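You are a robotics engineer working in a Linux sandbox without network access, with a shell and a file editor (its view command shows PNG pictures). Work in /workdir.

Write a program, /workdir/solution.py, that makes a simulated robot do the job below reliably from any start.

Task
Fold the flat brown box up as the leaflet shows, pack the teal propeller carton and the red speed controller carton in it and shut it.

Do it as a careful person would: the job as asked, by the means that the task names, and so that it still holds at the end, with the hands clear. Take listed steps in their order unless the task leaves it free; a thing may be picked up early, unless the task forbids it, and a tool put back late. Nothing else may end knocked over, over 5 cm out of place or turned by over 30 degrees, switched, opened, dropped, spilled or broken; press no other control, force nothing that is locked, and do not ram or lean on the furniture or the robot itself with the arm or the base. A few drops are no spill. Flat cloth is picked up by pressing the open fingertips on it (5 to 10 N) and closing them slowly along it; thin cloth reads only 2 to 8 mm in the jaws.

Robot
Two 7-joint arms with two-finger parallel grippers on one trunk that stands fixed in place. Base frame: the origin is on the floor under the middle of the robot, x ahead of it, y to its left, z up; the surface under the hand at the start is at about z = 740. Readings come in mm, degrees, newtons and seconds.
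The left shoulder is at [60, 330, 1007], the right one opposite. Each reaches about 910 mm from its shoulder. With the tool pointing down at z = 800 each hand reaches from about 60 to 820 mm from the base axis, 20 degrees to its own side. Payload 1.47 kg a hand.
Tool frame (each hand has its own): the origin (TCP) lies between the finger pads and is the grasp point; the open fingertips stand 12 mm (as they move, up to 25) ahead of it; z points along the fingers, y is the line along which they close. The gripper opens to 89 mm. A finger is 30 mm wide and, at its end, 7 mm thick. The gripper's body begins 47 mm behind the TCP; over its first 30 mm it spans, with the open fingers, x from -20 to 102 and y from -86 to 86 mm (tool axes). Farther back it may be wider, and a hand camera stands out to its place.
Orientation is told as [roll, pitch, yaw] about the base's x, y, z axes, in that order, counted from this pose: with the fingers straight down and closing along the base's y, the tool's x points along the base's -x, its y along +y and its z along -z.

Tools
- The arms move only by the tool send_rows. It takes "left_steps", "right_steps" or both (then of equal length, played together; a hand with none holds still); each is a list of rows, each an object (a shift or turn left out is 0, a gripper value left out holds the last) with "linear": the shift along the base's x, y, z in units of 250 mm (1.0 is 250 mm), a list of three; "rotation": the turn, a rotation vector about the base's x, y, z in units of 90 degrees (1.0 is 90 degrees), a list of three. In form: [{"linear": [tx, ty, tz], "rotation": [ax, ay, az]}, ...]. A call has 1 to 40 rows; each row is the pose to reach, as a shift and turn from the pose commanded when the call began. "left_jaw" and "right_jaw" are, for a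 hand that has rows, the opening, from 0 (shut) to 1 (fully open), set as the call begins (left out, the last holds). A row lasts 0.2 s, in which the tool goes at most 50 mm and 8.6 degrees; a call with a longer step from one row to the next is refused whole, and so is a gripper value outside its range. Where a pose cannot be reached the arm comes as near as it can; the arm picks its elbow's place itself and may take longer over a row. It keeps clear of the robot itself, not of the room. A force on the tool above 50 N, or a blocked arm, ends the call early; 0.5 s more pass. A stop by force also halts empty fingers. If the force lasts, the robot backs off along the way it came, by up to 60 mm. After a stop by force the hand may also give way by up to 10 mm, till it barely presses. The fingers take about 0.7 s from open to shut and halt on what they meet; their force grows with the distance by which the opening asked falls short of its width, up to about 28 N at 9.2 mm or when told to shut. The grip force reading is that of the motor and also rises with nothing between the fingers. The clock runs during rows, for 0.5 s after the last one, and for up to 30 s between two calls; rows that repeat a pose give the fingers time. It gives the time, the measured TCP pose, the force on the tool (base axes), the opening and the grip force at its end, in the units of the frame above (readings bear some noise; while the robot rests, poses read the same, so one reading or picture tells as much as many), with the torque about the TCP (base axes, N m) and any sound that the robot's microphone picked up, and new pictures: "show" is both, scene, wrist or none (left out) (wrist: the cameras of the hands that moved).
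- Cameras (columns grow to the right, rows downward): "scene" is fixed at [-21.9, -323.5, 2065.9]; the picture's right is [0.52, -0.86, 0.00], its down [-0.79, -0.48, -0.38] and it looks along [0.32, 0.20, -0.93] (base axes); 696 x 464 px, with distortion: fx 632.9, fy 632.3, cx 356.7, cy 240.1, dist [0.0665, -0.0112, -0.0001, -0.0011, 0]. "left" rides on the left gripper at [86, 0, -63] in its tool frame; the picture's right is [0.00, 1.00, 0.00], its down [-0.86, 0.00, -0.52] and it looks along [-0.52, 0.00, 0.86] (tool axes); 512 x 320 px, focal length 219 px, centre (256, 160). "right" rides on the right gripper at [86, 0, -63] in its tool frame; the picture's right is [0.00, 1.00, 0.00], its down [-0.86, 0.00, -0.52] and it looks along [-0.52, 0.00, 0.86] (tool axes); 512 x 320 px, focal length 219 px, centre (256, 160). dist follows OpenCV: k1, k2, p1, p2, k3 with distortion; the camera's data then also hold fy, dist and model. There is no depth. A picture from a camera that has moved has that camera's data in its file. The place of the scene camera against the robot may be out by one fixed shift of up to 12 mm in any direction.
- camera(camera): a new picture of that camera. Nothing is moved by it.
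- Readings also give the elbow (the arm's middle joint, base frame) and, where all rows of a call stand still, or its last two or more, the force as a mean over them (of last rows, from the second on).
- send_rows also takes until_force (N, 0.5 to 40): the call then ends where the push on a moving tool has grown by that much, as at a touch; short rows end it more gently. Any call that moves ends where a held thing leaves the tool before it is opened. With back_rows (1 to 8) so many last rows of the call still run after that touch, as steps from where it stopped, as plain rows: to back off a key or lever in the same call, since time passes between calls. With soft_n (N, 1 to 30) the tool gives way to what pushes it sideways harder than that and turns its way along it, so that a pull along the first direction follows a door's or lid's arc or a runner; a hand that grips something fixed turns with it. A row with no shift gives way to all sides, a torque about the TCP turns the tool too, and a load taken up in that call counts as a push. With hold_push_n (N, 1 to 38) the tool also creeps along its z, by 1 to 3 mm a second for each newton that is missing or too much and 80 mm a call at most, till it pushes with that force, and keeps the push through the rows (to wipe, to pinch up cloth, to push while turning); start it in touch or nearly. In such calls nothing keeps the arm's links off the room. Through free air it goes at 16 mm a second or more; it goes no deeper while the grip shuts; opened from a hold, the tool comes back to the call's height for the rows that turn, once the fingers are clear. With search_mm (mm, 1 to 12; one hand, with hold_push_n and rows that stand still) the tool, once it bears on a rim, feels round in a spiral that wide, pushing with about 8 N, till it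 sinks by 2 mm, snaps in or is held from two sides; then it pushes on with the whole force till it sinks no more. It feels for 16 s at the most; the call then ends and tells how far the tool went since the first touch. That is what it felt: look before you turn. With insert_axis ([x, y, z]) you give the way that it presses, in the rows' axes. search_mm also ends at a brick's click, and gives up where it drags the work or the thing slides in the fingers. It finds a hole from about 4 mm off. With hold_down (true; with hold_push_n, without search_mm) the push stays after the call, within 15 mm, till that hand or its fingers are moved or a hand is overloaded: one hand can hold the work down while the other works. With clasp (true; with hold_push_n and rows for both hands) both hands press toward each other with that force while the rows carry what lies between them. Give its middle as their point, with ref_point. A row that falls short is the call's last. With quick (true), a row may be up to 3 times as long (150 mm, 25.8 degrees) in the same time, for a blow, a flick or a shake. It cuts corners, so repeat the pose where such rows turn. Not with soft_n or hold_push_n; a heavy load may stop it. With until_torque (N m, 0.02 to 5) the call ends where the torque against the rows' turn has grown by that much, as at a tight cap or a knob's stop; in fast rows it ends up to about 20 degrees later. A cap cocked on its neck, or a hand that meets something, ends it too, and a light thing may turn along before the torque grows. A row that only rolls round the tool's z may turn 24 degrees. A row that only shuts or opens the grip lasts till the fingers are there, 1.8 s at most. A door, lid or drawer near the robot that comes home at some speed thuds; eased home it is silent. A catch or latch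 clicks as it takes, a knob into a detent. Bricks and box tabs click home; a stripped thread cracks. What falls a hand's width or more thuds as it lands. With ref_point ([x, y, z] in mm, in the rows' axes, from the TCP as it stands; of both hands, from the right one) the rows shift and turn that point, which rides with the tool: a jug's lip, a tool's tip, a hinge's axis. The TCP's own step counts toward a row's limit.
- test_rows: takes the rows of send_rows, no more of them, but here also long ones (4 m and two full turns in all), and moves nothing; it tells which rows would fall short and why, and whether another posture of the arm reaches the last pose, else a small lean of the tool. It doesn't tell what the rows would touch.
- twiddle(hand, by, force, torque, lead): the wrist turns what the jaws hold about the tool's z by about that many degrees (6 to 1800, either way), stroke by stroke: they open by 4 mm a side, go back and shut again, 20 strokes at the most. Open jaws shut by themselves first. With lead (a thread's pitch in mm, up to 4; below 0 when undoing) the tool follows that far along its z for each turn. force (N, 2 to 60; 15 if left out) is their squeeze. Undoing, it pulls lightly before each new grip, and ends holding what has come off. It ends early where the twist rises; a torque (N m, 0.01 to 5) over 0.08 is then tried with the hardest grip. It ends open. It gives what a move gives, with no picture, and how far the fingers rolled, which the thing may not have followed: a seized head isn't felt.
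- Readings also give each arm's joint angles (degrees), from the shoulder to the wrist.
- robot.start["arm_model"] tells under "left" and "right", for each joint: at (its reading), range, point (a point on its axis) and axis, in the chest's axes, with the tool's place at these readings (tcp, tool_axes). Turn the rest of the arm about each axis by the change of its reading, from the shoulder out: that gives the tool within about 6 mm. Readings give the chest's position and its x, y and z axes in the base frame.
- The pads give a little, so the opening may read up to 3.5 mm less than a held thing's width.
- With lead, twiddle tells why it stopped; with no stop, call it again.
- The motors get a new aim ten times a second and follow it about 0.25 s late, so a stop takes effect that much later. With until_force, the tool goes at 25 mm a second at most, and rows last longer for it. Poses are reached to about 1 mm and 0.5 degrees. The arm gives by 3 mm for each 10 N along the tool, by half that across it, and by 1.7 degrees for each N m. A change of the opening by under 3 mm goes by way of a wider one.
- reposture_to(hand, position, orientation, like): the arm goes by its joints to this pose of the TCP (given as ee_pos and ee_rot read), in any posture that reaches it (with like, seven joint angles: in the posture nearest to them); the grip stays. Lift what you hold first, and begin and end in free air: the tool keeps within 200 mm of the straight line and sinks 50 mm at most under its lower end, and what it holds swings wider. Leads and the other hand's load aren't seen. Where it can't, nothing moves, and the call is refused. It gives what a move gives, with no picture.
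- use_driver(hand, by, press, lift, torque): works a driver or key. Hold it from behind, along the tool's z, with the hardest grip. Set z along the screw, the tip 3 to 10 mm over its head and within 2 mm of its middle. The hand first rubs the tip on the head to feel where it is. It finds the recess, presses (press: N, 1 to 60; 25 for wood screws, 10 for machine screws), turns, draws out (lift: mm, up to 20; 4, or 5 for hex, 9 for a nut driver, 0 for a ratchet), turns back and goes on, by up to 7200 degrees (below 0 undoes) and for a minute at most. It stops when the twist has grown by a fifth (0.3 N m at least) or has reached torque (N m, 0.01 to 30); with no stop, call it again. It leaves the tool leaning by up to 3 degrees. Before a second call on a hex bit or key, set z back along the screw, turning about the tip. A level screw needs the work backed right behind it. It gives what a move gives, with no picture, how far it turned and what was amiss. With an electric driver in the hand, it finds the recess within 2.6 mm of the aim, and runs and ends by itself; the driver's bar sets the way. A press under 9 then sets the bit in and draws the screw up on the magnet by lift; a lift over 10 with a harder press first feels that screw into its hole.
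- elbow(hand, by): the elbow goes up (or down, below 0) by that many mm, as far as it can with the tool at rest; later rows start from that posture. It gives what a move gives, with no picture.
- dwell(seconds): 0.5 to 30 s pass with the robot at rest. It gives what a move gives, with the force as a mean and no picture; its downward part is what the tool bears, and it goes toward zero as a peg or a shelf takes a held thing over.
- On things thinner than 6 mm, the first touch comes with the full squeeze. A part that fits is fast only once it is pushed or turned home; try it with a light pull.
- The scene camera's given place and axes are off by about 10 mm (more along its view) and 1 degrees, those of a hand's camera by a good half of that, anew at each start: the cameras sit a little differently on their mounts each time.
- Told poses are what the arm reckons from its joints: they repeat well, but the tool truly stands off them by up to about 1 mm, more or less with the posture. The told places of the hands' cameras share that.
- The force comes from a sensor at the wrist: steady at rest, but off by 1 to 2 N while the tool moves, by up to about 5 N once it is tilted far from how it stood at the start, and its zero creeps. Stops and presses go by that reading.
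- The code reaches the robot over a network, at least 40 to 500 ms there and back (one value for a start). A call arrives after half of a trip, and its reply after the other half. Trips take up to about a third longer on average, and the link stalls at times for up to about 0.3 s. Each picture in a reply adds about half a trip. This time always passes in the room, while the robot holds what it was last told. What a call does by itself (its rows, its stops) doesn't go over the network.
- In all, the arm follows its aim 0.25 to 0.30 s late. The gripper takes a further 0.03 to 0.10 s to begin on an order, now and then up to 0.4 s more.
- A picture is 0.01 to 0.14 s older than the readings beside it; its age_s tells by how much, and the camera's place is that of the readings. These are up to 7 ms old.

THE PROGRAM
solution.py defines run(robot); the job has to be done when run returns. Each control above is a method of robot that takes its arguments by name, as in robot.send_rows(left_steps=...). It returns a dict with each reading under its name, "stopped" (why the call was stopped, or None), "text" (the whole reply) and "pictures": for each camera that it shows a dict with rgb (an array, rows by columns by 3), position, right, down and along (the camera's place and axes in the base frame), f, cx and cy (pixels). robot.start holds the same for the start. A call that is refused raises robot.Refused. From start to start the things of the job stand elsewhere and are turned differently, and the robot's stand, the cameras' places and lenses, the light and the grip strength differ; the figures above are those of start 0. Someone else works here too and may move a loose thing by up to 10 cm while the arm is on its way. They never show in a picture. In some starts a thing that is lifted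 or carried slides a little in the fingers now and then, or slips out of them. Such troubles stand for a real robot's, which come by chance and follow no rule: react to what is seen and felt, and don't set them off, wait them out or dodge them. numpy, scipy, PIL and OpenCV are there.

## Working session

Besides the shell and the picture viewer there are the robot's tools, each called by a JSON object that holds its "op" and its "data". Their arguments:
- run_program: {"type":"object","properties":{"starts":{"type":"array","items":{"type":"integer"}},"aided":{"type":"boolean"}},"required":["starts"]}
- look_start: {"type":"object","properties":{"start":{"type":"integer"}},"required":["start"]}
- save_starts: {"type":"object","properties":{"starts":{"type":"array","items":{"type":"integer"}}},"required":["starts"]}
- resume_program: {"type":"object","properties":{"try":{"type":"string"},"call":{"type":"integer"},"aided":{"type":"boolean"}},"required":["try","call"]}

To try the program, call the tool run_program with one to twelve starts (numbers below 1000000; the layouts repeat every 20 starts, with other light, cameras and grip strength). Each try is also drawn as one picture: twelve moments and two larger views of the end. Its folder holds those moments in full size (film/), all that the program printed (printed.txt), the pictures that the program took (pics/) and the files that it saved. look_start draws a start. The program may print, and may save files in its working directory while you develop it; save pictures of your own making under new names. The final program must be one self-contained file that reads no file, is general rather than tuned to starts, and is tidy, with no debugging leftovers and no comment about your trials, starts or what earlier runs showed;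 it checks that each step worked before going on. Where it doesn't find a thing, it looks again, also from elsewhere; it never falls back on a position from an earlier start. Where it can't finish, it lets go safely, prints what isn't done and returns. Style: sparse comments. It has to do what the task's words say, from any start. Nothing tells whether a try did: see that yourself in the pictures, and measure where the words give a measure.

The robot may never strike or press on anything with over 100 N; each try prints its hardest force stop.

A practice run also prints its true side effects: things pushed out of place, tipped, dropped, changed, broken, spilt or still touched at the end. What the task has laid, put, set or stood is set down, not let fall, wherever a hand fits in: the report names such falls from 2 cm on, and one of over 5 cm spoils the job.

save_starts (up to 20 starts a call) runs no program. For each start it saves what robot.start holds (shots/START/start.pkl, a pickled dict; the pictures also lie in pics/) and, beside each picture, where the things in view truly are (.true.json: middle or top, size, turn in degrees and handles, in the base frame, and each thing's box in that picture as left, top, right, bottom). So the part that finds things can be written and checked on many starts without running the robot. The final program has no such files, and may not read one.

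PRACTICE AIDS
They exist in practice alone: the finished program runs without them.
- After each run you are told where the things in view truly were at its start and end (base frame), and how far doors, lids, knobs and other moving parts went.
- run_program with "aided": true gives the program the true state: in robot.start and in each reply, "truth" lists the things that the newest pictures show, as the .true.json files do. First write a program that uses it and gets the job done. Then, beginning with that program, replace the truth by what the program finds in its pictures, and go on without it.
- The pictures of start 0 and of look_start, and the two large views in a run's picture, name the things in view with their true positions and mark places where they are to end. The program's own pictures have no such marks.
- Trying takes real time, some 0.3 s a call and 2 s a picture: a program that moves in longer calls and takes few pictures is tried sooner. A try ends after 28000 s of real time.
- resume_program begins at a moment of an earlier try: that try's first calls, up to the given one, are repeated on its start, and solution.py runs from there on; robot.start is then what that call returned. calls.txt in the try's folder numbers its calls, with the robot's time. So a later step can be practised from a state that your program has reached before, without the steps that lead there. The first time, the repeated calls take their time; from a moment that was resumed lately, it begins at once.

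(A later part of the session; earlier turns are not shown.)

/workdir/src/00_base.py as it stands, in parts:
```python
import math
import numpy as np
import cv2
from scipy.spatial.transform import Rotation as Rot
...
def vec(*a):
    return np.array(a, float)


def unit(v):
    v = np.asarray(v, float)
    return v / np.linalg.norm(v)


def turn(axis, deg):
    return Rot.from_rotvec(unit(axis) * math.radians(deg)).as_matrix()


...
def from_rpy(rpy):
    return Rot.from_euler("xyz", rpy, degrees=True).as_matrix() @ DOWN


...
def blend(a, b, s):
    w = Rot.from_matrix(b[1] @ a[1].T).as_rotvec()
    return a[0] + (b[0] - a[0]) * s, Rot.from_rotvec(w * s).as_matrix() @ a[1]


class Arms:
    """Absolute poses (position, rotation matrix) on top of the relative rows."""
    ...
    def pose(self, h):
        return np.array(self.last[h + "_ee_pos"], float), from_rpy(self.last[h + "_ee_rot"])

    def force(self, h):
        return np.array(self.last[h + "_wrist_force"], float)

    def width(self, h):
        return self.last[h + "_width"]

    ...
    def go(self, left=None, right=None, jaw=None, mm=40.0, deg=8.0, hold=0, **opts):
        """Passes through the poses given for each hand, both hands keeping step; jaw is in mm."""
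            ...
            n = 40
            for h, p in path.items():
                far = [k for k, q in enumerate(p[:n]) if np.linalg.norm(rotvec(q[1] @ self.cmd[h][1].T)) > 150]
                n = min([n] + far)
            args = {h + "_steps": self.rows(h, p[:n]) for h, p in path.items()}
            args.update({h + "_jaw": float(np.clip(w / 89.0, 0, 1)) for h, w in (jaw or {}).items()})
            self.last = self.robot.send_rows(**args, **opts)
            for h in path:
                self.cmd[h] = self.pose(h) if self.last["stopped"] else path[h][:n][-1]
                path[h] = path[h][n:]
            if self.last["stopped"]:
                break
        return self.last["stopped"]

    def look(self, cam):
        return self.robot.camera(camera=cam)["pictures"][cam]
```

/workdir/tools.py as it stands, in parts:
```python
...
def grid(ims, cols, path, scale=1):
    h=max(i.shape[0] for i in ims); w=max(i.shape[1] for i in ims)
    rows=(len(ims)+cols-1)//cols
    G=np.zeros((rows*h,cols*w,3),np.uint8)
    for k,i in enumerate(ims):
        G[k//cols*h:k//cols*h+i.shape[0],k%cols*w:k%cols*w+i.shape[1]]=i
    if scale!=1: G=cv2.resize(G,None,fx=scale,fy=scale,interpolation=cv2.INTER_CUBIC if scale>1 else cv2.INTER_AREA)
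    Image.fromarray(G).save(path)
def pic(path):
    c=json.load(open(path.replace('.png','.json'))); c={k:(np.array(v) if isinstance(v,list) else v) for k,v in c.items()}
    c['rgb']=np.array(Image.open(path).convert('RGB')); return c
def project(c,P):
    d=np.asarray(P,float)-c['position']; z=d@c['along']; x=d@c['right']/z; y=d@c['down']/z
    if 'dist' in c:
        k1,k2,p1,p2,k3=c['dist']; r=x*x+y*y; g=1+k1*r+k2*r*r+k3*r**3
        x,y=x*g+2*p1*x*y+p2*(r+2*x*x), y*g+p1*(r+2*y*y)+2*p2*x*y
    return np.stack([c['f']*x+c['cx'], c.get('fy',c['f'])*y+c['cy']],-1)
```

View /workdir/tmp/a.png

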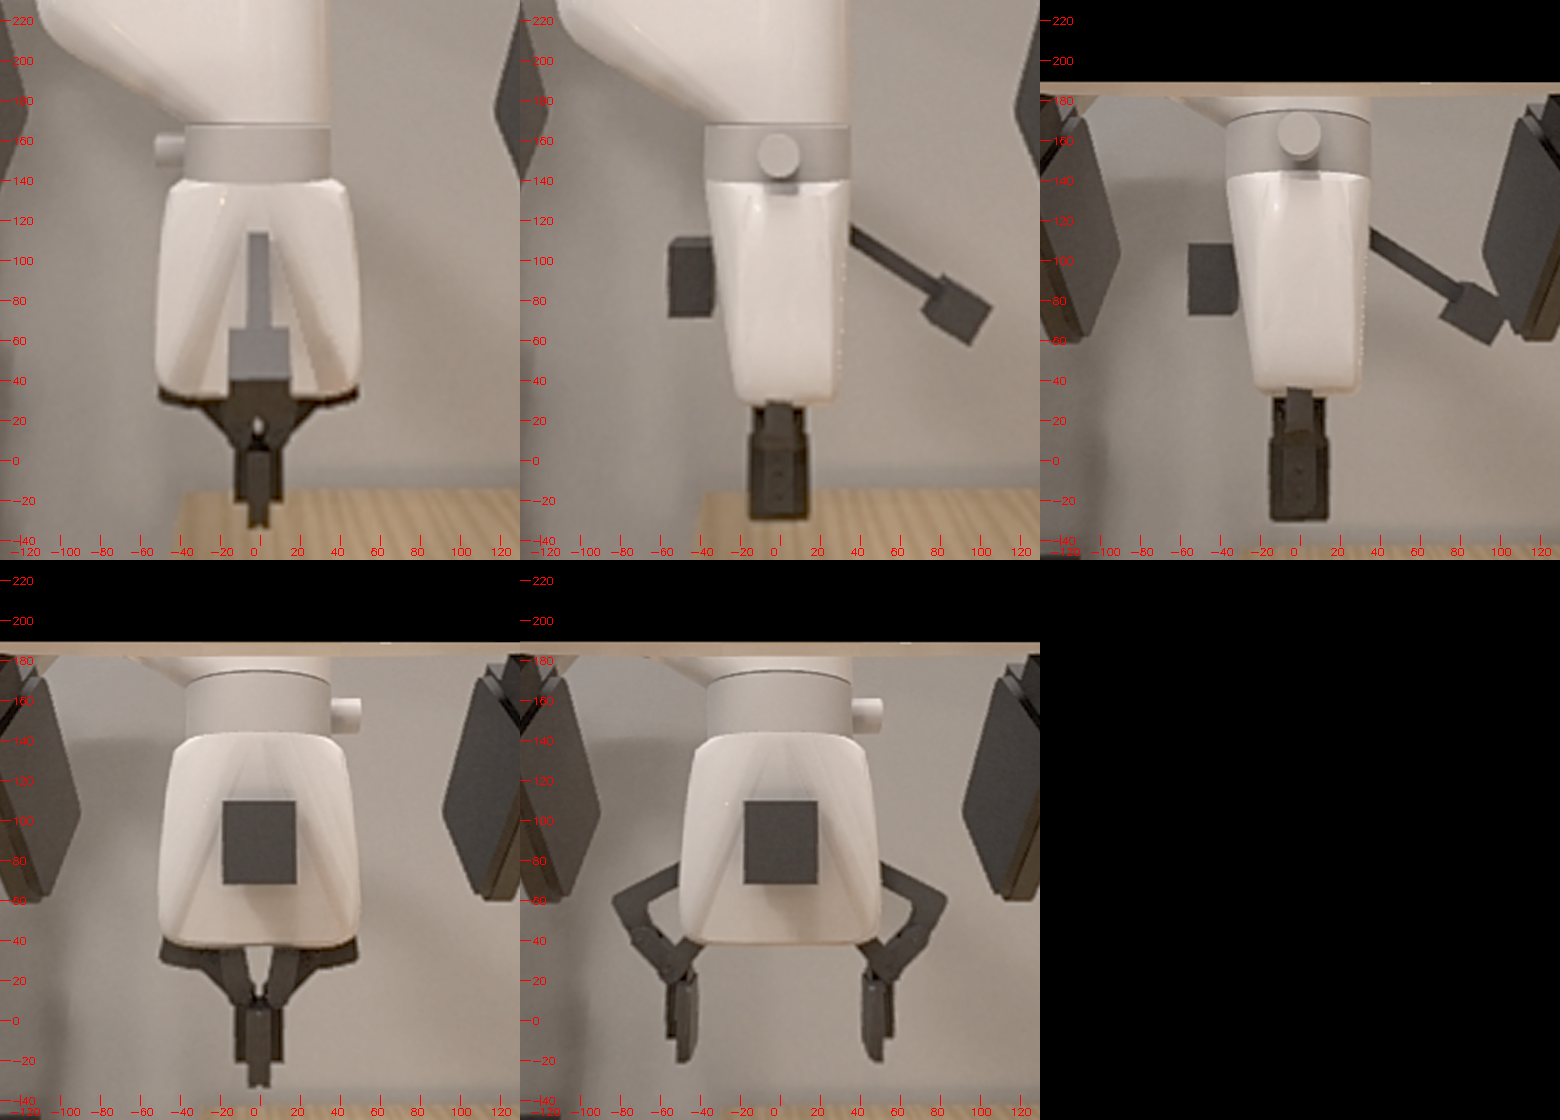

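```bash
cd /workdir; cat > src/dbg.py <<'EOF'
SHORT={'left side':'sL','right side':'sR','left front ear':'efL','right front ear':'efR','left back ear':'ebL','right back ear':'ebR','front wall':'fw','wall top':'top','inner wall':'in','back wall':'bw','lid':'lid','left lid wing':'wL','right lid wing':'wR','lid flap':'flap'}
def things(r): return {t['name'].replace('flat brown box ',''):t for t in r.get('truth',[])}
def angles(r):
    T=things(r); return ' '.join(f"{s}={T[k]['now']:.0f}" for k,s in SHORT.items() if k in T and abs(T[k]['now'])>=0.5)
def true_frame(r):
    T=things(r); b=T['flat brown box']; c=vec(*b['centre']); c[2]=740
    e=[]
    for k,sg,d in (('back wall',1,76),('front wall',-1,76),('lid',1,125),('lid flap',1,268),('wall top',-1,125),('inner wall',-1,132)):
        if k in T and abs(T[k]['pivot'][2]-741.5)<1.1: e.append(sg*(vec(*T[k]['pivot'])-c)[:2]*d)
    if e: v=unit(np.append(np.sum(e,0),0))
    else: v=turn(Z,b['yaw'])@Y
    return c,np.column_stack([np.cross(v,Z),v,Z])
def notes(r): return [l[:150] for l in r['text'].split('\n') if any(w in l for w in ('short','leant','sound','click','heard'))]
def f1(v): return '['+' '.join(f'{x:.1f}' for x in v)+']'
EOF
cat > src/exp.py <<'EOF'
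def run(robot):
    a = Arms(robot)
    c,B=true_frame(robot.start)
    TIP=24.5
    def P(p,z=(0,0,-1),x=(0,1,0)):
        z=unit(B@vec(*z)); x=B@vec(*x); x=unit(x-z*(x@z)); R=np.column_stack([x,np.cross(z,x),z])
        return c+B@vec(*p)-TIP*z,R
    def st(tag,s=None,h='left'):
        p,R=a.pose(h); b=things(a.last).get('flat brown box')
        print(tag,(s or '')[:30],'tip',f1(B.T@(p+TIP*R[:,2]-c)),'F',f1(B.T@a.force(h)),'Fo',f1(B.T@a.force('right')),angles(a.last),b and (f1(B.T@(b['centre']-c)),b['yaw'],b['tilt']),*notes(a.last))
    p0=a.cmd['left'][0]
    zr=(0,-0.5,-0.87)
    a.go(left=[(p0,from_rpy([0,0,y])) for y in (90,180,270)],jaw={'left':0})
    st('a',a.go(right=P((0,55,40),zr,(1,0,0)),left=P((145,-20,40),x=(0,-1,0)),jaw={'right':0}),'right')
    st('touch',a.go(right=P((0,55,0),zr,(1,0,0)),mm=3,until_force=3),'right')
    a.go(right=(a.cmd['right'][0]-3*Z,a.cmd['right'][1]),hold=2); st('press',None,'right')
    st('table',a.go(left=P((145,-20,-5),x=(0,-1,0)),mm=3,until_force=3))
    robot.camera(camera='scene')
    st('edge',a.go(left=[P((145,-20,0.7),x=(0,-1,0)),P((135,-20,0.7),x=(0,-1,0))],mm=1,until_force=3))
    p,R=a.cmd['left']; u0=(B.T@(p+TIP*R[:,2]-c))[0]
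    for ang in (0,3,6,10,15,20,30,40,50,60):
        r=49.5; t=math.radians(ang)
        st(f'lift{ang}',a.go(left=P((u0-1-r*(1-math.cos(t)),-20,0.7+r*math.sin(t)*(1-ang/300)),x=(0,-1,0)),mm=3,hold=2))
    a.look('left')
    for u in (110,100,92,85,78,70,62):
        st(f'push{u}',a.go(left=P((u,-20,30),x=(0,-1,0)),mm=5,hold=2))
        st(f'   back',a.go(left=P((135,-20,30),x=(0,-1,0)),mm=8,hold=2))
    a.look('left')
    for k in range(3):
        a.last=robot.dwell(seconds=10); st('wait')
EOF
cat src/00_base.py src/dbg.py src/exp.py > solution.py; echo 'd=$(ls -d /workdir/runs/* | tail -1); cat $d/printed.txt | cut -c1-${1:-260}' > last.sh
```

```text
(no output)
```

{"op": "run_program", "data": {"starts": [11], "aided": true}}

```text
start 11: the program ran to its end; ended at 107 s after 37 calls; force stops 1, the hardest at 50 N; side effects: spares box is still touched; picture: runs/006_start11/film.png
truly, at the start (base frame, mm): flat brown box middle [393.0, 163.0, 741.0], turned -169.0 degrees; teal propeller carton middle [435.0, -232.0, 750.0], turned 38.0 degrees; flat brown box inside top [394.0, 162.0, 743.0], turned -169.0 degrees; red speed controller carton middle [320.0, -158.0, 750.0], turned -29.0 degrees; flat brown box lid flap middle [446.0, -121.0, 741.0], turned to 0.0 degrees (shut 90.0, open 0.0); flat brown box front wall middle [375.0, 263.0, 741.0], turned to -0.0 degrees (shut 90.0, open 0.0); flat brown box left side middle [503.0, 184.0, 741.0], turned to 0.0 degrees (shut 90.0, open 0.0); flat brown box wall top middle [370.0, 290.0, 741.0], turned to -0.0 degrees (shut 90.0, open 0.0); flat brown box lid middle [429.0, -31.0, 741.0], turned to 0.0 degrees (shut 90.0, open 0.0); flat brown box left front ear middle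 [484.0, 284.0, 741.0], turned to -0.0 degrees (shut 90.0, open 0.0); flat brown box inner wall middle [365.0, 317.0, 741.0], turned to 0.0 degrees (shut 90.0, open 0.0); flat brown box right lid wing middle [331.0, -52.0, 741.0], turned to 0.0 degrees (shut 90.0, open 0.0); flat brown box back wall middle [412.0, 64.0, 741.0], turned to -0.0 degrees (shut 90.0, open 0.0); flat brown box right side middle [284.0, 143.0, 741.0], turned to 0.0 degrees (shut 90.0, open 0.0); flat brown box left lid wing middle [529.0, -15.0, 741.0], turned to 0.0 degrees (shut 90.0, open 0.0); flat brown box right front ear middle [265.0, 244.0, 741.0], turned to -0.0 degrees (shut 90.0, open 0.0)
truly, at the end (base frame, mm): flat brown box middle [395.0, 164.0, 741.0], turned -169.0 degrees; flat brown box inside top [395.0, 162.0, 743.0], turned -169.0 degrees; red speed controller carton middle [320.0, -158.0, 750.0], turned -29.0 degrees; flat brown box back wall middle [413.0, 64.0, 741.0], turned to 0.0 degrees (shut 90.0, open 0.0); flat brown box right side middle [285.0, 144.0, 741.0], turned to 0.0 degrees (shut 90.0, open 0.0); flat brown box right front ear middle [267.0, 244.0, 742.0], turned to -0.0 degrees (shut 90.0, open 0.0); flat brown box right back ear middle [304.0, 45.0, 742.0], turned to 0.0 degrees (shut 90.0, open 0.0); flat brown box left back ear middle [522.0, 85.0, 742.0], turned to 0.0 degrees (shut 90.0, open 0.0); flat brown box lid middle [431.0, -30.0, 741.0], turned to -0.0 degrees (shut 90.0, open 0.0); flat brown box left side middle [504.0, 184.0, 742.0], turned to 0.0 degrees (shut 90.0, open 0.0); flat brown box right lid wing middle [332.0, -52.0, 741.0], turned to 0.0 degrees (shut 90.0, open 0.0); flat brown box front wall middle [376.0, 263.0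, 742.0], turned to 0.0 degrees (shut 90.0, open 0.0); flat brown box left lid wing middle [530.0, -15.0, 741.0], turned to 0.0 degrees (shut 90.0, open 0.0); flat brown box wall top middle [371.0, 291.0, 742.0], turned to -0.0 degrees (shut 90.0, open 0.0); flat brown box inner wall middle [366.0, 318.0, 742.0], turned to -0.0 degrees (shut 90.0, open 0.0); flat brown box left front ear middle [485.0, 285.0, 742.0], turned to -0.0 degrees (shut 90.0, open 0.0)
truly, parts that move: flat brown box lid flap turns from 90 (shut) to 0 (open) degrees: 0 at the start, 0 to 0 on the way, 0 at the end; flat brown box front wall turns from 90 (shut) to 0 (open) degrees: -0 at the start, -0 to -0 on the way, 0 at the end; flat brown box left side turns from 90 (shut) to 0 (open) degrees: 0 at the start, 0 to 0 on the way, 0 at the end; flat brown box wall top turns from 90 (shut) to 0 (open) degrees: -0 at the start, -0 to -0 on the way, -0 at the end; flat brown box lid turns from 90 (shut) to 0 (open) degrees: 0 at the start, 0 to 0 on the way, -0 at the end; flat brown box left front ear turns from 90 (shut) to 0 (open) degrees: -0 at the start, -0 to -0 on the way, -0 at the end; flat brown box inner wall turns from 90 (shut) to 0 (open) degrees: 0 at the start, 0 to 0 on the way, -0 at the end; flat brown box right lid wing turns from 90 (shut) to 0 (open) degrees: 0 at the start, 0 to 0 on the way, 0 at the end
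, 0)
lift6  tip [139.5 -19.8 5.7] F [-0.2 0.1 -0.2] Fo [0.2 -0.5 -1.4]  ('[-1.2 -0.8 1.0]', -169.0, 0)
lift10  tip [139.0 -20.6 9.2] F [-0.1 -0.1 0.0] Fo [0.2 -0.4 -1.2]  ('[-1.2 -0.8 1.0]', -169.0, 0)
lift15  tip [137.5 -19.8 13.6] F [-0.1 0.0 -0.2] Fo [0.2 -0.4 -1.1]  ('[-1.2 -0.8 1.0]', -169.0, 0)
lift20  tip [136.6 -20.4 17.1] F [-0.2 -0.1 0.0] Fo [0.2 -0.4 -1.1]  ('[-1.2 -0.8 1.0]', -169.0, 0)
lift30  tip [132.9 -20.3 23.6] F [-0.1 0.1 -0.1] Fo [0.6 -0.2 -1.3]  ('[-1.2 -0.8 1.0]', -169.0, 0)
lift40  tip [128.1 -20.3 29.2] F [-0.1 -0.2 -0.1] Fo [0.5 -0.3 -1.3]  ('[-1.2 -0.8 1.0]', -169.0, 0)
lift50  tip [121.9 -20.0 32.5] F [-0.1 0.2 -0.2] Fo [0.4 -0.4 -1.3]  ('[-1.2 -0.8 1.0]', -169.0, 0)
lift60  tip [114.6 -19.8 35.5] F [-0.0 -0.1 -0.1] Fo [0.4 -0.3 -1.4]  ('[-1.2 -0.8 1.0]', -169.0, 0)
push110  tip [109.8 -19.9 30.6] F [-0.1 0.2 -0.1] Fo [0.4 -0.5 -1.2]  ('[-1.2 -0.8 1.0]', -169.0, 0)
   back  tip [135.2 -20.3 30.6] F [-0.3 0.1 0.0] Fo [-0.0 -0.2 -1.4]  ('[-1.2 -0.8 1.0]', -169.0, 0)
push100  tip [100.3 -19.8 30.4] F [0.0 0.0 -0.1] Fo [-0.2 -0.2 -1.4]  ('[-1.2 -0.8 1.0]', -169.0, 0)
   back  tip [135.1 -20.2 29.8] F [-0.4 -0.0 -0.1] Fo [-0.2 -0.3 -1.3]  ('[-1.2 -0.8 1.0]', -169.0, 0)
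push92  tip [91.7 -20.1 30.3] F [-0.1 0.0 -0.1] Fo [0.1 -0.2 -1.3]  ('[-1.2 -0.8 1.0]', -169.0, 0)
   back  tip [135.0 -20.0 30.4] F [-0.4 -0.0 -0.1] Fo [0.1 -0.3 -1.2]  ('[-1.2 -0.8 1.0]', -169.0, 0)
push85  tip [85.0 -20.6 30.7] F [-0.1 -0.1 0.0] Fo [0.2 -0.5 -1.4]  ('[-1.2 -0.8 1.0]', -169.0, 0)
   back  tip [134.8 -20.1 30.0] F [-0.3 -0.4 0.1] Fo [0.2 -0.4 -1.3]  ('[-1.2 -0.8 1.0]', -169.0, 0)
push78  tip [77.6 -20.1 30.3] F [-0.1 0.1 0.0] Fo [0.3 -0.3 -1.5]  ('[-1.2 -0.8 1.0]', -169.0, 0)
   back  tip [134.6 -19.8 30.6] F [-0.3 0.2 0.1] Fo [0.3 -0.5 -1.5]  ('[-1.2 -0.8 1.0]', -169.0, 0)
push70  tip [69.9 -20.0 30.2] F [-0.1 0.0 0.0] Fo [0.2 -0.2 -1.4]  ('[-1.2 -0.8 1.0]', -169.0, 0)
   back  tip [134.6 -19.8 30.4] F [-0.5 0.1 0.2] Fo [0.2 -0.4 -1.3]  ('[-1.2 -0.8 1.0]', -169.0, 0)
push62  tip [62.0 -20.1 30.5] F [-0.4 0.1 0.1] Fo [0.1 -0.5 -1.3]  ('[-1.2 -0.8 1.0]', -169.0, 0)
   back  tip [135.2 -20.1 30.2] F [-0.5 -0.0 0.0] Fo [0.3 -0.2 -1.3]  ('[-2.2 -0.6 1.0]', -169.0, 0)
wait  tip [135.1 -20.0 30.2] F [-0.4 -0.1 0.1] Fo [0.3 -0.2 -1.2]  ('[-2.2 -0.6 1.0]', -169.0, 0)
wait  tip [135.1 -20.0 30.2] F [-0.3 -0.1 0.0] Fo [0.2 -0.2 -1.4]  ('[-2.2 -0.6 1.0]', -169.0, 0)
wait  tip [135.1 -20.0 30.2] F [-0.4 -0.2 0.0] Fo [0.2 -0.2 -1.3]  ('[-2.2 -0.6 1.0]', -169.0, 0)
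```

```bash
cd /workdir; bash last.sh | head -8; cat runs/006*/calls.txt | head -12 | tr '\n' ';'
```

```text
a  tip [0.1 54.7 40.7] F [0.4 -0.6 -0.9] Fo [0.4 -0.6 -0.9]  ('[0.0 0.0 1.0]', -169.0, 0)
touch stopped in row 14 (right hand) tip [0.7 54.7 5.6] F [0.3 -0.4 -0.9] Fo [0.3 -0.4 -0.9]  ('[-1.0 0.2 1.0]', -169.0, 0)
press  tip [0.4 54.8 5.1] F [1.7 0.7 3.4] Fo [1.7 0.7 3.4]  ('[-1.0 0.2 1.0]', -169.0, 0)
table stopped in row 15 (left hand): tip [144.4 -20.5 0.0] F [0.0 0.0 0.0] Fo [0.1 -0.2 -0.1]  ('[-1.2 -0.8 1.0]', -169.0, 0)
edge stopped in row 7 (left hand):  tip [140.8 -19.4 0.0] F [-0.0 -0.1 0.1] Fo [-0.2 -0.5 -0.9]  ('[-1.2 -0.8 1.0]', -169.0, 0)
lift0  tip [139.7 -19.7 1.1] F [0.1 -0.0 1.4] Fo [0.3 -0.3 -1.4]  ('[-1.2 -0.8 1.0]', -169.0, 0)
lift3  tip [139.6 -19.8 3.5] F [-0.0 -0.2 -0.2] Fo [0.3 -0.3 -1.4]  ('[-1.2 -0.8 1.0]', -169.0, 0)
lift6  tip [139.5 -19.8 5.7] F [-0.2 0.1 -0.2] Fo [0.2 -0.5 -1.4]  ('[-1.2 -0.8 1.0]', -169.0, 0)
1 4.6 s send_rows;2 8.5 s send_rows;3 11.2 s send_rows;4 14.5 s send_rows;5 15.8 s send_rows;6 19.5 s send_rows;7 19.6 s camera;8 21.8 s send_rows;9 23.0 s send_rows;10 24.2 s send_rows;11 25.5 s send_rows;12 26.9 s send_rows;
```

View /workdir/runs/006_start11/film/05_53s.png

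```text
The path /workdir/runs/006_start11/film/05_53s.png does not exist. Please provide a valid path.
```

```bash
cd /workdir; python3 - <<'EOF'
s=open('src/exp.py').read()
s=s.replace("""    a.go(right=(a.cmd['right'][0]-3*Z,a.cmd['right'][1]),hold=2); st('press',None,'right')""","""    print(a.last['stopped'], a.last['text'].split('\\n')[-3:])
    a.go(right=a.cmd['right'],hold=5,hold_push_n=15,hold_down=True,insert_axis=[0,0,-1]); st('press',None,'right'); print(a.last['text'].split('\\n')[17:])""")
s=s.replace("""    robot.camera(camera='scene')
""","""    print(a.last['stopped'], a.last['text'].split('\\n')[-3:])
    robot.camera(camera='scene')
    st('up',a.go(left=P((145,-20,1.0),x=(0,-1,0)),mm=1,hold=2))
""")
s=s.replace("P((145,-20,0.7),x=(0,-1,0)),P((135,-20,0.7)","P((135,-20,1.0)")
s=s.replace("u0-1-r","u0-2-r").replace("for u in (110,100,92,85,78,70,62)","for u in (100,92,85,78,70,62)").replace("range(3)","range(1)")
s=s.replace("    p,R=a.cmd['left']; u0","    print(a.last['text'].split('\\n')[17:])\n    p,R=a.cmd['left']; u0")
open('src/exp.py','w').write(s)
EOF
echo '
def quiet(f):
    import io,contextlib
    def g(robot):
        buf=io.StringIO()
        try:
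            with contextlib.redirect_stdout(buf): f(robot)
        finally:
            open("log.txt","w").write(buf.getvalue())
    return g
run=quiet(run)
' > src/quiet.py; echo 'd=$(ls -d /workdir/runs/* | tail -1); cat $d/log.txt | cut -c1-${1:-260}; tail -5 $d/printed.txt | cut -c1-300' > last.sh
cat src/00_base.py src/dbg.py src/exp.py src/quiet.py > solution.py
```

```text
(no output)
```

{"op": "run_program", "data": {"starts": [11], "aided": true}}

```text
start 11: the program ran to its end; ended at 84 s after 34 calls; force stops 0; side effects: spares box is still touched; picture: runs/007_start11/film.png
truly, at the start (base frame, mm): flat brown box middle [393.0, 163.0, 741.0], turned -169.0 degrees; teal propeller carton middle [435.0, -232.0, 750.0], turned 38.0 degrees; flat brown box inside top [394.0, 162.0, 743.0], turned -169.0 degrees; red speed controller carton middle [320.0, -158.0, 750.0], turned -29.0 degrees; flat brown box lid flap middle [446.0, -121.0, 741.0], turned to 0.0 degrees (shut 90.0, open 0.0); flat brown box front wall middle [375.0, 263.0, 741.0], turned to -0.0 degrees (shut 90.0, open 0.0); flat brown box left side middle [503.0, 184.0, 741.0], turned to 0.0 degrees (shut 90.0, open 0.0); flat brown box wall top middle [370.0, 290.0, 741.0], turned to -0.0 degrees (shut 90.0, open 0.0); flat brown box lid middle [429.0, -31.0, 741.0], turned to 0.0 degrees (shut 90.0, open 0.0); flat brown box left front ear middle [484.0, 284.0, 741.0], turned to -0.0 degrees (shut 90.0, open 0.0); flat brown box inner wall middle [365.0, 317.0, 741.0], turned to 0.0 degrees (shut 90.0, open 0.0); flat brown box right lid wing middle [331.0, -52.0, 741.0], turned to 0.0 degrees (shut 90.0, open 0.0); flat brown box back wall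 middle [412.0, 64.0, 741.0], turned to -0.0 degrees (shut 90.0, open 0.0); flat brown box right side middle [284.0, 143.0, 741.0], turned to 0.0 degrees (shut 90.0, open 0.0); flat brown box left lid wing middle [529.0, -15.0, 741.0], turned to 0.0 degrees (shut 90.0, open 0.0); flat brown box right front ear middle [265.0, 244.0, 741.0], turned to -0.0 degrees (shut 90.0, open 0.0)
truly, at the end (base frame, mm): flat brown box middle [394.0, 164.0, 741.0], turned -169.0 degrees; flat brown box inside top [395.0, 163.0, 743.0], turned -169.0 degrees; red speed controller carton middle [320.0, -158.0, 750.0], turned -29.0 degrees; flat brown box back wall middle [413.0, 65.0, 741.0], turned to 0.1 degrees (shut 90.0, open 0.0); flat brown box right side middle [285.0, 144.0, 742.0], turned to 0.1 degrees (shut 90.0, open 0.0); flat brown box right front ear middle [266.0, 244.0, 742.0], turned to 0.0 degrees (shut 90.0, open 0.0); flat brown box right back ear middle [304.0, 45.0, 742.0], turned to 0.1 degrees (shut 90.0, open 0.0); flat brown box left back ear middle [522.0, 86.0, 742.0], turned to 0.1 degrees (shut 90.0, open 0.0); flat brown box lid middle [431.0, -30.0, 742.0], turned to -0.1 degrees (shut 90.0, open 0.0); flat brown box left side middle [504.0, 185.0, 742.0], turned to 0.1 degrees (shut 90.0, open 0.0); flat brown box right lid wing middle [333.0, -51.0, 742.0], turned to 0.0 degrees (shut 90.0, open 0.0); flat brown box front wall middle [376.0, 264.0, 742.0], turned to -0.0 degrees (shut 90.0, open 0.0); flat brown box left lid wing middle [531.0, -14.0, 742.0], turned to -0.0 degrees (shut 90.0, open 0.0); flat brown box wall top middle [371.0, 291.0, 742.0], turned to -0.0 degrees (shut 90.0, open 0.0); flat brown box inner wall middle [366.0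, 318.0, 742.0], turned to -0.0 degrees (shut 90.0, open 0.0); flat brown box left front ear middle [485.0, 285.0, 742.0], turned to -0.0 degrees (shut 90.0, open 0.0)
truly, parts that move: flat brown box lid flap turns from 90 (shut) to 0 (open) degrees: 0 at the start, 0 to 0 on the way, 0 at the end; flat brown box front wall turns from 90 (shut) to 0 (open) degrees: -0 at the start, -0 to -0 on the way, -0 at the end; flat brown box left side turns from 90 (shut) to 0 (open) degrees: 0 at the start, 0 to 0.1 on the way, 0.1 at the end; flat brown box wall top turns from 90 (shut) to 0 (open) degrees: -0 at the start, -0 to -0 on the way, -0 at the end; flat brown box lid turns from 90 (shut) to 0 (open) degrees: 0 at the start, -0.1 to 0 on the way, -0.1 at the end; flat brown box left front ear turns from 90 (shut) to 0 (open) degrees: -0 at the start, -0 to -0 on the way, -0 at the end; flat brown box inner wall turns from 90 (shut) to 0 (open) degrees: 0 at the start, 0 to 0 on the way, -0 at the end; flat brown box right lid wing turns from 90 (shut) to 0 (open) degrees: 0 at the start, 0 to 0 on the way, 0 at the end
```

```bash
cd /workdir; bash last.sh 500
```

```text
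a  tip [0.5 55.6 40.1] F [0.2 -0.4 -1.3] Fo [0.2 -0.4 -1.3]  ('[0.0 0.0 1.0]', -169.0, 0)
touch stopped in row 14 (right hand) tip [0.2 54.6 5.6] F [0.0 0.1 -0.1] Fo [0.0 0.1 -0.1]  ('[-1.0 0.2 1.0]', -169.0, 0)
stopped in row 14 (right hand): the force on the tool changed by as much as was asked; the commanded pose now lies on the row's line, as far along as the tool got ['chest position: [-0.1, 0.1, 1007.1]', 'chest axes: [[1.0, 0.0, 0.0001], [0.0, 1.0, 0.0], [-0.0001, 0.0, 1.0]]', "stopped in row 14 (right hand): the force on the tool changed by as much as was asked; the commanded pose now lies on the row's line, as far along as the tool got"]
press  tip [-0.1 54.3 3.9] F [5.1 3.0 15.0] Fo [5.1 3.0 15.0]  ('[-1.2 -0.8 1.0]', -169.0, 0)
['right_gripper_force: 21.3', 'right_joint angles: [0.1, 38.8, 45.5, 125.5, 3.4, 11.6, -158.7]', 'right_elbow: [271.9, -291.9, 1212.0]', "right joints allow a turn about the tool's z of: [360.0, -70.0]", 'chest position: [-0.3, -0.0, 1007.1]', 'chest axes: [[1.0, 0.0, 0.0003], [0.0, 1.0, 0.0001], [-0.0003, -0.0001, 1.0]]']
table stopped in row 15 (left hand): tip [145.1 -20.1 -0.2] F [-0.3 -0.1 0.9] Fo [4.7 2.6 15.2]  ('[-1.2 -0.8 1.0]', -169.0, 0)
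stopped in row 15 (left hand): the force on the tool changed by as much as was asked; the commanded pose now lies on the row's line, as far along as the tool got ['chest position: [-0.3, -0.0, 1007.1]', 'chest axes: [[1.0, 0.0, 0.0003], [0.0, 1.0, 0.0001], [-0.0003, -0.0001, 1.0]]', "stopped in row 15 (left hand): the force on the tool changed by as much as was asked; the commanded pose now lies on the row's line, as far along as the tool got"]
up  tip [144.9 -20.2 1.1] F [-0.1 0.0 0.0] Fo [4.6 2.6 14.7]  ('[-1.2 -0.8 1.0]', -169.0, 0)
edge stopped in row 8 (left hand):  tip [138.8 -19.7 2.4] F [-0.7 -1.7 3.7] Fo [4.2 2.2 14.7]  ('[-1.2 -0.8 1.0]', -169.0, 0)
['right_elbow: [271.9, -291.9, 1212.0]', "left joints allow a turn about the tool's z of: [360.0, -50.0]", 'chest position: [-0.3, -0.0, 1007.1]', 'chest axes: [[1.0, 0.0, 0.0003], [0.0, 1.0, 0.0001], [-0.0003, -0.0001, 1.0]]', "stopped in row 8 (left hand): the force on the tool changed by as much as was asked; the commanded pose now lies on the row's line, as far along as the tool got"]
lift0  tip [138.5 -19.7 1.7] F [4.0 -1.5 8.0] Fo [4.2 2.3 14.4]  ('[-1.2 -0.8 1.0]', -169.0, 0)
lift3  tip [138.1 -19.8 2.3] F [1.3 -0.0 2.8] Fo [4.4 2.2 14.5]  ('[-1.2 -0.8 1.0]', -169.0, 0)
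lift6  tip [137.2 -20.4 4.8] F [-0.1 0.0 -0.3] Fo [4.2 2.1 14.5]  ('[-1.2 -0.8 1.0]', -169.0, 0)
lift10  tip [136.9 -20.8 7.3] F [0.1 -0.0 -0.2] Fo [4.1 2.1 14.5]  ('[-1.2 -0.8 1.0]', -169.0, 0)
lift15  tip [136.0 -20.1 11.7] F [-0.1 -0.2 -0.2] Fo [4.1 2.0 14.4]  ('[-1.2 -0.8 1.0]', -169.0, 0)
lift20  tip [134.9 -19.9 15.1] F [-0.3 0.2 -0.1] Fo [4.1 1.9 14.4]  ('[-1.2 -0.8 1.0]', -169.0, 0)
lift30  tip [131.1 -20.6 21.8] F [-0.2 0.0 -0.3] Fo [3.9 1.9 14.4]  ('[-1.2 -0.8 1.0]', -169.0, 0)
lift40  tip [125.8 -20.1 27.4] F [-0.3 0.3 -0.2] Fo [4.1 1.8 14.4]  ('[-1.2 -0.8 1.0]', -169.0, 0)
lift50  tip [120.5 -20.5 31.0] F [0.0 0.0 -0.2] Fo [4.1 1.6 14.2]  ('[-1.2 -0.8 1.0]', -169.0, 0)
lift60  tip [112.7 -20.1 33.4] F [-0.2 0.0 -0.1] Fo [3.8 1.7 14.2]  ('[-1.2 -0.8 1.0]', -169.0, 0)
push100  tip [101.1 -20.2 28.2] F [0.0 0.0 -0.1] Fo [3.7 1.8 14.2]  ('[-1.2 -0.8 1.0]', -169.0, 0)
   back  tip [136.2 -20.3 28.8] F [-0.2 0.0 0.0] Fo [3.3 1.5 14.1]  ('[-1.2 -0.8 1.0]', -169.0, 0)
push92  tip [93.5 -20.5 28.9] F [0.0 0.0 0.0] Fo [3.4 1.7 14.1]  ('[-1.2 -0.8 1.0]', -169.0, 0)
   back  tip [136.0 -20.3 28.8] F [-0.3 -0.1 0.0] Fo [3.1 1.4 14.1]  ('[-1.2 -0.8 1.0]', -169.0, 0)
push85  tip [86.2 -20.3 28.9] F [-0.3 -0.0 0.0] Fo [3.0 1.6 15.4]  ('[-1.2 -0.8 1.0]', -169.0, 0)
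   back  tip [136.0 -20.4 28.6] F [-0.4 0.1 0.1] Fo [2.9 1.5 15.6]  ('[-1.2 -0.8 1.0]', -169.0, 0)
push78  tip [79.2 -19.8 28.6] F [-0.1 0.0 0.0] Fo [2.8 1.3 15.4]  ('[-1.2 -0.8 1.0]', -169.0, 0)
   back  tip [136.2 -20.6 28.9] F [-0.3 0.1 0.0] Fo [2.7 1.4 15.2]  ('[-1.2 -0.8 1.0]', -169.0, 0)
push70  tip [70.6 -20.5 28.8] F [-0.3 0.2 0.0] Fo [2.7 1.2 15.2]  ('[-1.2 -0.8 1.0]', -169.0, 0)
   back  tip [135.9 -20.7 28.9] F [-0.4 -0.1 0.0] Fo [2.4 1.3 15.1]  ('[-1.2 -0.8 1.0]', -169.0, 0)
push62  tip [62.7 -20.1 28.6] F [-0.3 -0.0 0.1] Fo [2.4 1.0 15.2]  ('[-1.2 -0.8 1.0]', -169.0, 0)
   back  tip [135.8 -20.4 28.7] F [-0.3 -0.1 0.1] Fo [2.5 1.1 15.1]  ('[-1.2 -0.8 1.0]', -169.0, 0)
wait  tip [135.8 -20.4 28.6] F [-0.5 -0.1 -0.1] Fo [2.1 0.8 15.0]  ('[-1.2 -0.8 1.0]', -169.0, 0)
```

```bash
cd /workdir; python3 -c "
from tools import *
import glob
f=sorted(glob.glob('runs/005*/pics/*left.png'))
g=sorted(glob.glob('runs/007*/pics/*left.png'))
def crop(x,p,r=30):
    c=pic(x); u,v=project(c,p).astype(int); im=c['rgb'][max(v-r,0):v+r,u-r:u+r]; im=cv2.resize(im,(480,480),interpolation=cv2.INTER_CUBIC); return (255*(im/255.)**0.5).astype(np.uint8)[::-1,::-1]
ims=[crop(f[-1],[450+45,-20,1010],15),crop(f[-2],[450,-20,1000],15)]
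a=pic(f[-1])['rgb']; ims.append((255*(cv2.resize(a[200:300,100:200],(480,480),interpolation=cv2.INTER_CUBIC)/255.)**0.5).astype(np.uint8))
a=pic(g[1])['rgb']; ims.append((255*(cv2.resize(a[170:290,196:316],(480,480),interpolation=cv2.INTER_CUBIC)/255.)**0.5).astype(np.uint8))
grid(ims,4,'tmp/a.png',0.8)
"
```

```text
(no output)
```

View /workdir/tmp/a.png

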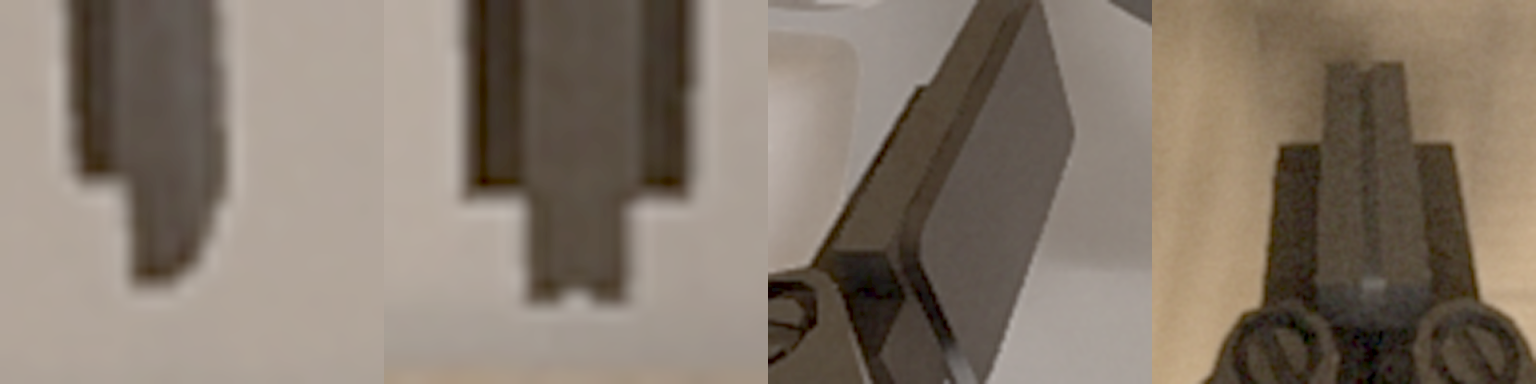

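```bash
cd /workdir; python3 - <<'EOF'
s=open('src/00_base.py').read()
s=s.replace("""                self.cmd[h] = self.pose(h) if self.last["stopped"] else path[h][:n][-1]
""","""                self.cmd[h] = self.reached(h, path[h][:n])
""")
s=s.replace("""    def look(self""","""    def reached(self, h, rows):
        why = self.last["stopped"]
        if not why:
            return rows[-1]
        row = re.search(r"row (\\d+)", why)
        if not row or "on the row's line" not in why:
            return self.pose(h)
        rows = [self.cmd[h]] + rows[:int(row.group(1))]
        fine = [blend(a, b, s) for a, b in zip(rows[-5:], rows[-5:][1:]) for s in np.linspace(0, 1, 21)]
        return min(fine, key=lambda q: np.linalg.norm(q[0] - self.pose(h)[0]))

    def look(self""").replace("import math\n","import math\nimport re\n")
open('src/00_base.py','w').write(s)
EOF
cat > src/exp.py <<'EOF'
def run(robot):
    a = Arms(robot)
    c,B=true_frame(robot.start)
    def frame(z,x):
        z=unit(B@vec(*z)); x=B@vec(*x); x=unit(x-z*(x@z)); return np.column_stack([x,np.cross(z,x),z])
    cur={}
    def P(p): return c+B@vec(*p)-cur['R']@cur['tip'],cur['R']
    def st(tag,s=None,h='left'):
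        p,R=a.pose(h); b=things(a.last).get('flat brown box')
        print(tag,(s or '')[:17],'tip',f1(B.T@(p+R@cur['tip']-c)),'F',f1(B.T@a.force(h)),angles(a.last),a.width('left'),*notes(a.last))
    robot.camera(camera='scene')
    x=(0,-1,0)
    a.cmd['left']=a.pose('left')
    def tilt(d): return (-math.sin(math.radians(d)),0,-math.cos(math.radians(d)))
    # tool y = z cross x
    sg=np.sign((B.T@frame((0,0,-1),x))[0,1]); print(sg)
    for name,R,tip,w in (('closed t0',frame(tilt(0),x),vec(0,sg*6,24.5),0),('closed t-15',frame(tilt(-15),x),vec(0,sg*6,24.5),0),('narrow',frame(tilt(0),(1,0,0)),vec(-15.5,0,24.5),0),('pad',frame(tilt(-8),x),vec(0,-sg*22.5,23.7),45)):
        cur.update(R=R,tip=tip)
        if name=='pad': cur['R']=frame(tilt(8),x)
        print(name)
        a.go(left=(a.cmd['left'][0]+30*Z,a.cmd['left'][1]))
        a.go(left=P((139,-20,20)),jaw={'left':w},hold=2)
        st('table',a.go(left=P((139,-20,-5)),mm=2,until_force=2))
        z0=(B.T@(a.cmd['left'][0]+cur['R']@cur['tip']-c))[2]
        for u in (136,135,134,133,132,131,130):
            a.go(left=P((u,-20,z0)),hold=2); st(f'u{u}')
            if (B.T@a.force('left'))[0]>5: break
        for ang in (2,4,8,15,25):
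            r=49.5; t=math.radians(ang)
            st(f'lift{ang}',a.go(left=P((u-r*(1-math.cos(t)),-20,z0+r*math.sin(t)*(1-ang/300))),mm=2,hold=2))
        if 'sR' in angles(a.last): break
EOF
cat src/00_base.py src/dbg.py src/exp.py src/quiet.py > solution.py
```

```text
(no output)
```

{"op": "resume_program", "data": {"try": "007_start11", "call": 4, "aided": true}}

```text
start 11: the program ran to its end; ended at 102 s after 61 calls; force stops 0; side effects: spares box is still touched; picture: runs/008_start11/film.png
truly, at the start (base frame, mm): flat brown box middle [393.0, 163.0, 741.0], turned -169.0 degrees; teal propeller carton middle [435.0, -232.0, 750.0], turned 38.0 degrees; flat brown box inside top [394.0, 162.0, 743.0], turned -169.0 degrees; red speed controller carton middle [320.0, -158.0, 750.0], turned -29.0 degrees; flat brown box lid flap middle [446.0, -121.0, 741.0], turned to 0.0 degrees (shut 90.0, open 0.0); flat brown box front wall middle [375.0, 263.0, 741.0], turned to -0.0 degrees (shut 90.0, open 0.0); flat brown box left side middle [503.0, 184.0, 741.0], turned to 0.0 degrees (shut 90.0, open 0.0); flat brown box wall top middle [370.0, 290.0, 741.0], turned to -0.0 degrees (shut 90.0, open 0.0); flat brown box lid middle [429.0, -31.0, 741.0], turned to 0.0 degrees (shut 90.0, open 0.0); flat brown box left front ear middle [484.0, 284.0, 741.0], turned to -0.0 degrees (shut 90.0, open 0.0); flat brown box inner wall middle [365.0, 317.0, 741.0], turned to 0.0 degrees (shut 90.0, open 0.0); flat brown box right lid wing middle [331.0, -52.0, 741.0], turned to 0.0 degrees (shut 90.0, open 0.0); flat brown box back wall middle [412.0, 64.0, 741.0], turned to -0.0 degrees (shut 90.0, open 0.0); flat brown box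 right side middle [284.0, 143.0, 741.0], turned to 0.0 degrees (shut 90.0, open 0.0); flat brown box left lid wing middle [529.0, -15.0, 741.0], turned to 0.0 degrees (shut 90.0, open 0.0); flat brown box right front ear middle [265.0, 244.0, 741.0], turned to -0.0 degrees (shut 90.0, open 0.0)
truly, at the end (base frame, mm): flat brown box middle [395.0, 164.0, 741.0], turned -169.0 degrees; teal propeller carton middle [435.0, -232.0, 750.0], turned 38.0 degrees; flat brown box inside top [395.0, 162.0, 743.0], turned -169.0 degrees; red speed controller carton middle [320.0, -158.0, 750.0], turned -29.0 degrees; flat brown box back wall middle [413.0, 64.0, 741.0], turned to 0.0 degrees (shut 90.0, open 0.0); flat brown box right side middle [285.0, 143.0, 741.0], turned to 0.0 degrees (shut 90.0, open 0.0); flat brown box right front ear middle [267.0, 244.0, 742.0], turned to 0.1 degrees (shut 90.0, open 0.0); flat brown box right back ear middle [304.0, 44.0, 742.0], turned to 0.1 degrees (shut 90.0, open 0.0); flat brown box left back ear middle [522.0, 85.0, 742.0], turned to 0.0 degrees (shut 90.0, open 0.0); flat brown box lid middle [431.0, -30.0, 741.0], turned to -0.0 degrees (shut 90.0, open 0.0); flat brown box left side middle [504.0, 184.0, 742.0], turned to 0.0 degrees (shut 90.0, open 0.0); flat brown box right lid wing middle [332.0, -52.0, 741.0], turned to 0.0 degrees (shut 90.0, open 0.0); flat brown box left lid wing middle [530.0, -15.0, 741.0], turned to 0.0 degrees (shut 90.0, open 0.0); flat brown box front wall middle [376.0, 263.0, 741.0], turned to -0.0 degrees (shut 90.0, open 0.0); flat brown box wall top middle [371.0, 291.0, 741.0], turned to -0.0 degrees (shut 90.0, open 0.0); flat brown box left front ear middle [485.0, 285.0, 742.0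], turned to 0.0 degrees (shut 90.0, open 0.0)
truly, parts that move: flat brown box lid flap turns from 90 (shut) to 0 (open) degrees: 0 at the start, 0 to 0 on the way, 0 at the end; flat brown box front wall turns from 90 (shut) to 0 (open) degrees: -0 at the start, -0 to -0 on the way, -0 at the end; flat brown box left side turns from 90 (shut) to 0 (open) degrees: 0 at the start, 0 to 0 on the way, 0 at the end; flat brown box wall top turns from 90 (shut) to 0 (open) degrees: -0 at the start, -0 to -0 on the way, -0 at the end; flat brown box lid turns from 90 (shut) to 0 (open) degrees: 0 at the start, 0 to 0 on the way, -0 at the end; flat brown box left front ear turns from 90 (shut) to 0 (open) degrees: -0 at the start, -0 to -0 on the way, 0 at the end; flat brown box inner wall turns from 90 (shut) to 0 (open) degrees: 0 at the start, 0 to 0 on the way, 0 at the end; flat brown box right lid wing turns from 90 (shut) to 0 (open) degrees: 0 at the start, 0 to 0 on the way, 0 at the end
```

```bash
cd /workdir; bash last.sh 500
```

```text
-1.0
closed t0
table stopped in row 11 tip [138.9 -20.0 2.9] F [-0.3 0.1 0.5]  0.0
u136  tip [135.9 -20.0 2.8] F [-0.1 -0.1 0.3]  0.0
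u135  tip [134.7 -19.6 2.9] F [-0.0 -0.1 0.2]  0.0
u134  tip [133.7 -19.9 3.0] F [-0.1 0.0 0.2]  0.0
u133  tip [132.9 -20.1 3.0] F [-0.2 -0.1 -0.1]  0.0
u132  tip [131.5 -19.9 2.8] F [-0.1 0.1 0.2]  0.0
u131  tip [130.6 -20.2 3.0] F [0.0 0.1 0.1]  0.0
u130  tip [129.4 -19.8 2.9] F [-0.1 -0.1 -0.1]  0.0
lift2  tip [129.5 -19.9 4.3] F [-0.2 -0.2 0.0]  0.0
lift4  tip [129.7 -19.9 6.0] F [-0.2 0.0 0.0]  0.0
lift8  tip [129.7 -19.9 9.5] F [-0.2 0.0 -0.2]  0.0
lift15  tip [128.3 -19.7 14.5] F [0.0 0.1 -0.3]  0.0
lift25  tip [125.3 -19.7 22.0] F [-0.1 -0.1 -0.3]  0.0
closed t-15
table stopped in row 9  tip [138.8 -19.8 5.1] F [-0.0 -0.2 1.3]  0.0
u136  tip [135.8 -20.2 5.4] F [-0.1 0.1 0.3]  0.0
u135  tip [134.4 -19.8 5.3] F [-0.1 0.1 0.3]  0.0
u134  tip [134.4 -19.8 5.3] F [-0.1 0.0 0.2]  0.0
u133  tip [133.0 -19.5 5.5] F [-0.1 0.1 0.1]  0.0
u132  tip [132.1 -19.8 5.6] F [-0.2 0.2 0.1]  0.0
u131  tip [131.1 -20.3 5.5] F [-0.1 0.0 0.1]  0.0
u130  tip [130.0 -19.7 5.4] F [-0.1 0.3 0.0]  0.0
lift2  tip [130.0 -19.7 6.7] F [-0.2 0.2 0.1]  0.0
lift4  tip [130.2 -20.0 8.8] F [-0.2 0.1 0.0]  0.0
lift8  tip [129.3 -20.4 11.7] F [-0.2 0.0 0.0]  0.0
lift15  tip [128.1 -20.0 17.5] F [-0.1 0.0 0.1]  0.0
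lift25  tip [124.9 -20.2 24.4] F [-0.2 0.2 0.2]  0.0
narrow
table  tip [132.1 -14.4 25.0] F [-0.2 0.0 0.2]  0.0 left hand out of reach, approached as far as the arm can: row 3 (row 3: the arm would meet the robot's body; short by 5.0 mm and 0.0 degrees)
u136  tip [129.6 -14.3 24.9] F [-0.3 0.1 0.2]  0.0
u135  tip [128.7 -14.6 25.0] F [-0.1 0.2 0.1]  0.0
u134  tip [127.4 -14.1 24.9] F [-0.1 -0.1 0.1]  0.0
u133  tip [126.7 -14.6 25.1] F [0.0 0.0 0.0]  0.0
u132  tip [125.4 -14.6 25.2] F [-0.1 0.1 0.1]  0.0
u131  tip [124.2 -14.5 25.0] F [-0.1 -0.1 0.2]  0.0
u130  tip [123.2 -14.7 25.1] F [-0.1 0.1 0.1]  0.0
lift2  tip [123.4 -15.1 26.4] F [-0.3 0.2 0.2]  0.0
lift4  tip [123.3 -15.0 28.3] F [-0.1 -0.1 0.0]  0.0
lift8  tip [123.1 -14.1 31.6] F [-0.3 -0.0 -0.1]  0.0
lift15  tip [121.9 -13.8 37.4] F [-0.3 0.1 0.0]  0.0
lift25  tip [118.6 -14.3 44.0] F [-0.2 0.0 0.0]  0.0
pad
table  tip [132.3 -14.5 24.0] F [-0.5 -0.2 -0.1]  44.8
u136  tip [128.9 -14.2 23.9] F [-0.1 -0.2 -0.1]  44.8
u135  tip [128.1 -15.0 24.3] F [-0.2 -0.2 -0.1]  44.8
u134  tip [126.7 -14.2 24.2] F [-0.1 -0.2 -0.2]  44.8
u133  tip [126.7 -14.2 24.2] F [-0.0 -0.1 -0.1]  44.8
u132  tip [125.1 -13.8 24.1] F [-0.2 -0.1 -0.1]  44.8
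u131  tip [124.2 -14.2 24.2] F [-0.1 -0.1 -0.1]  44.8
u130  tip [123.3 -14.6 24.0] F [-0.3 -0.1 0.1]  44.8
lift2  tip [123.3 -14.4 25.8] F [-0.4 -0.3 -0.2]  44.8
lift4  tip [123.1 -13.8 27.7] F [-0.3 -0.1 -0.1]  44.8
lift8  tip [123.0 -14.0 30.9] F [-0.4 -0.3 -0.3]  44.8
lift15  tip [121.2 -14.5 36.1] F [-0.2 -0.1 -0.2]  44.8
lift25  tip [118.5 -14.0 42.8] F [-0.3 -0.2 -0.3]  44.8
```

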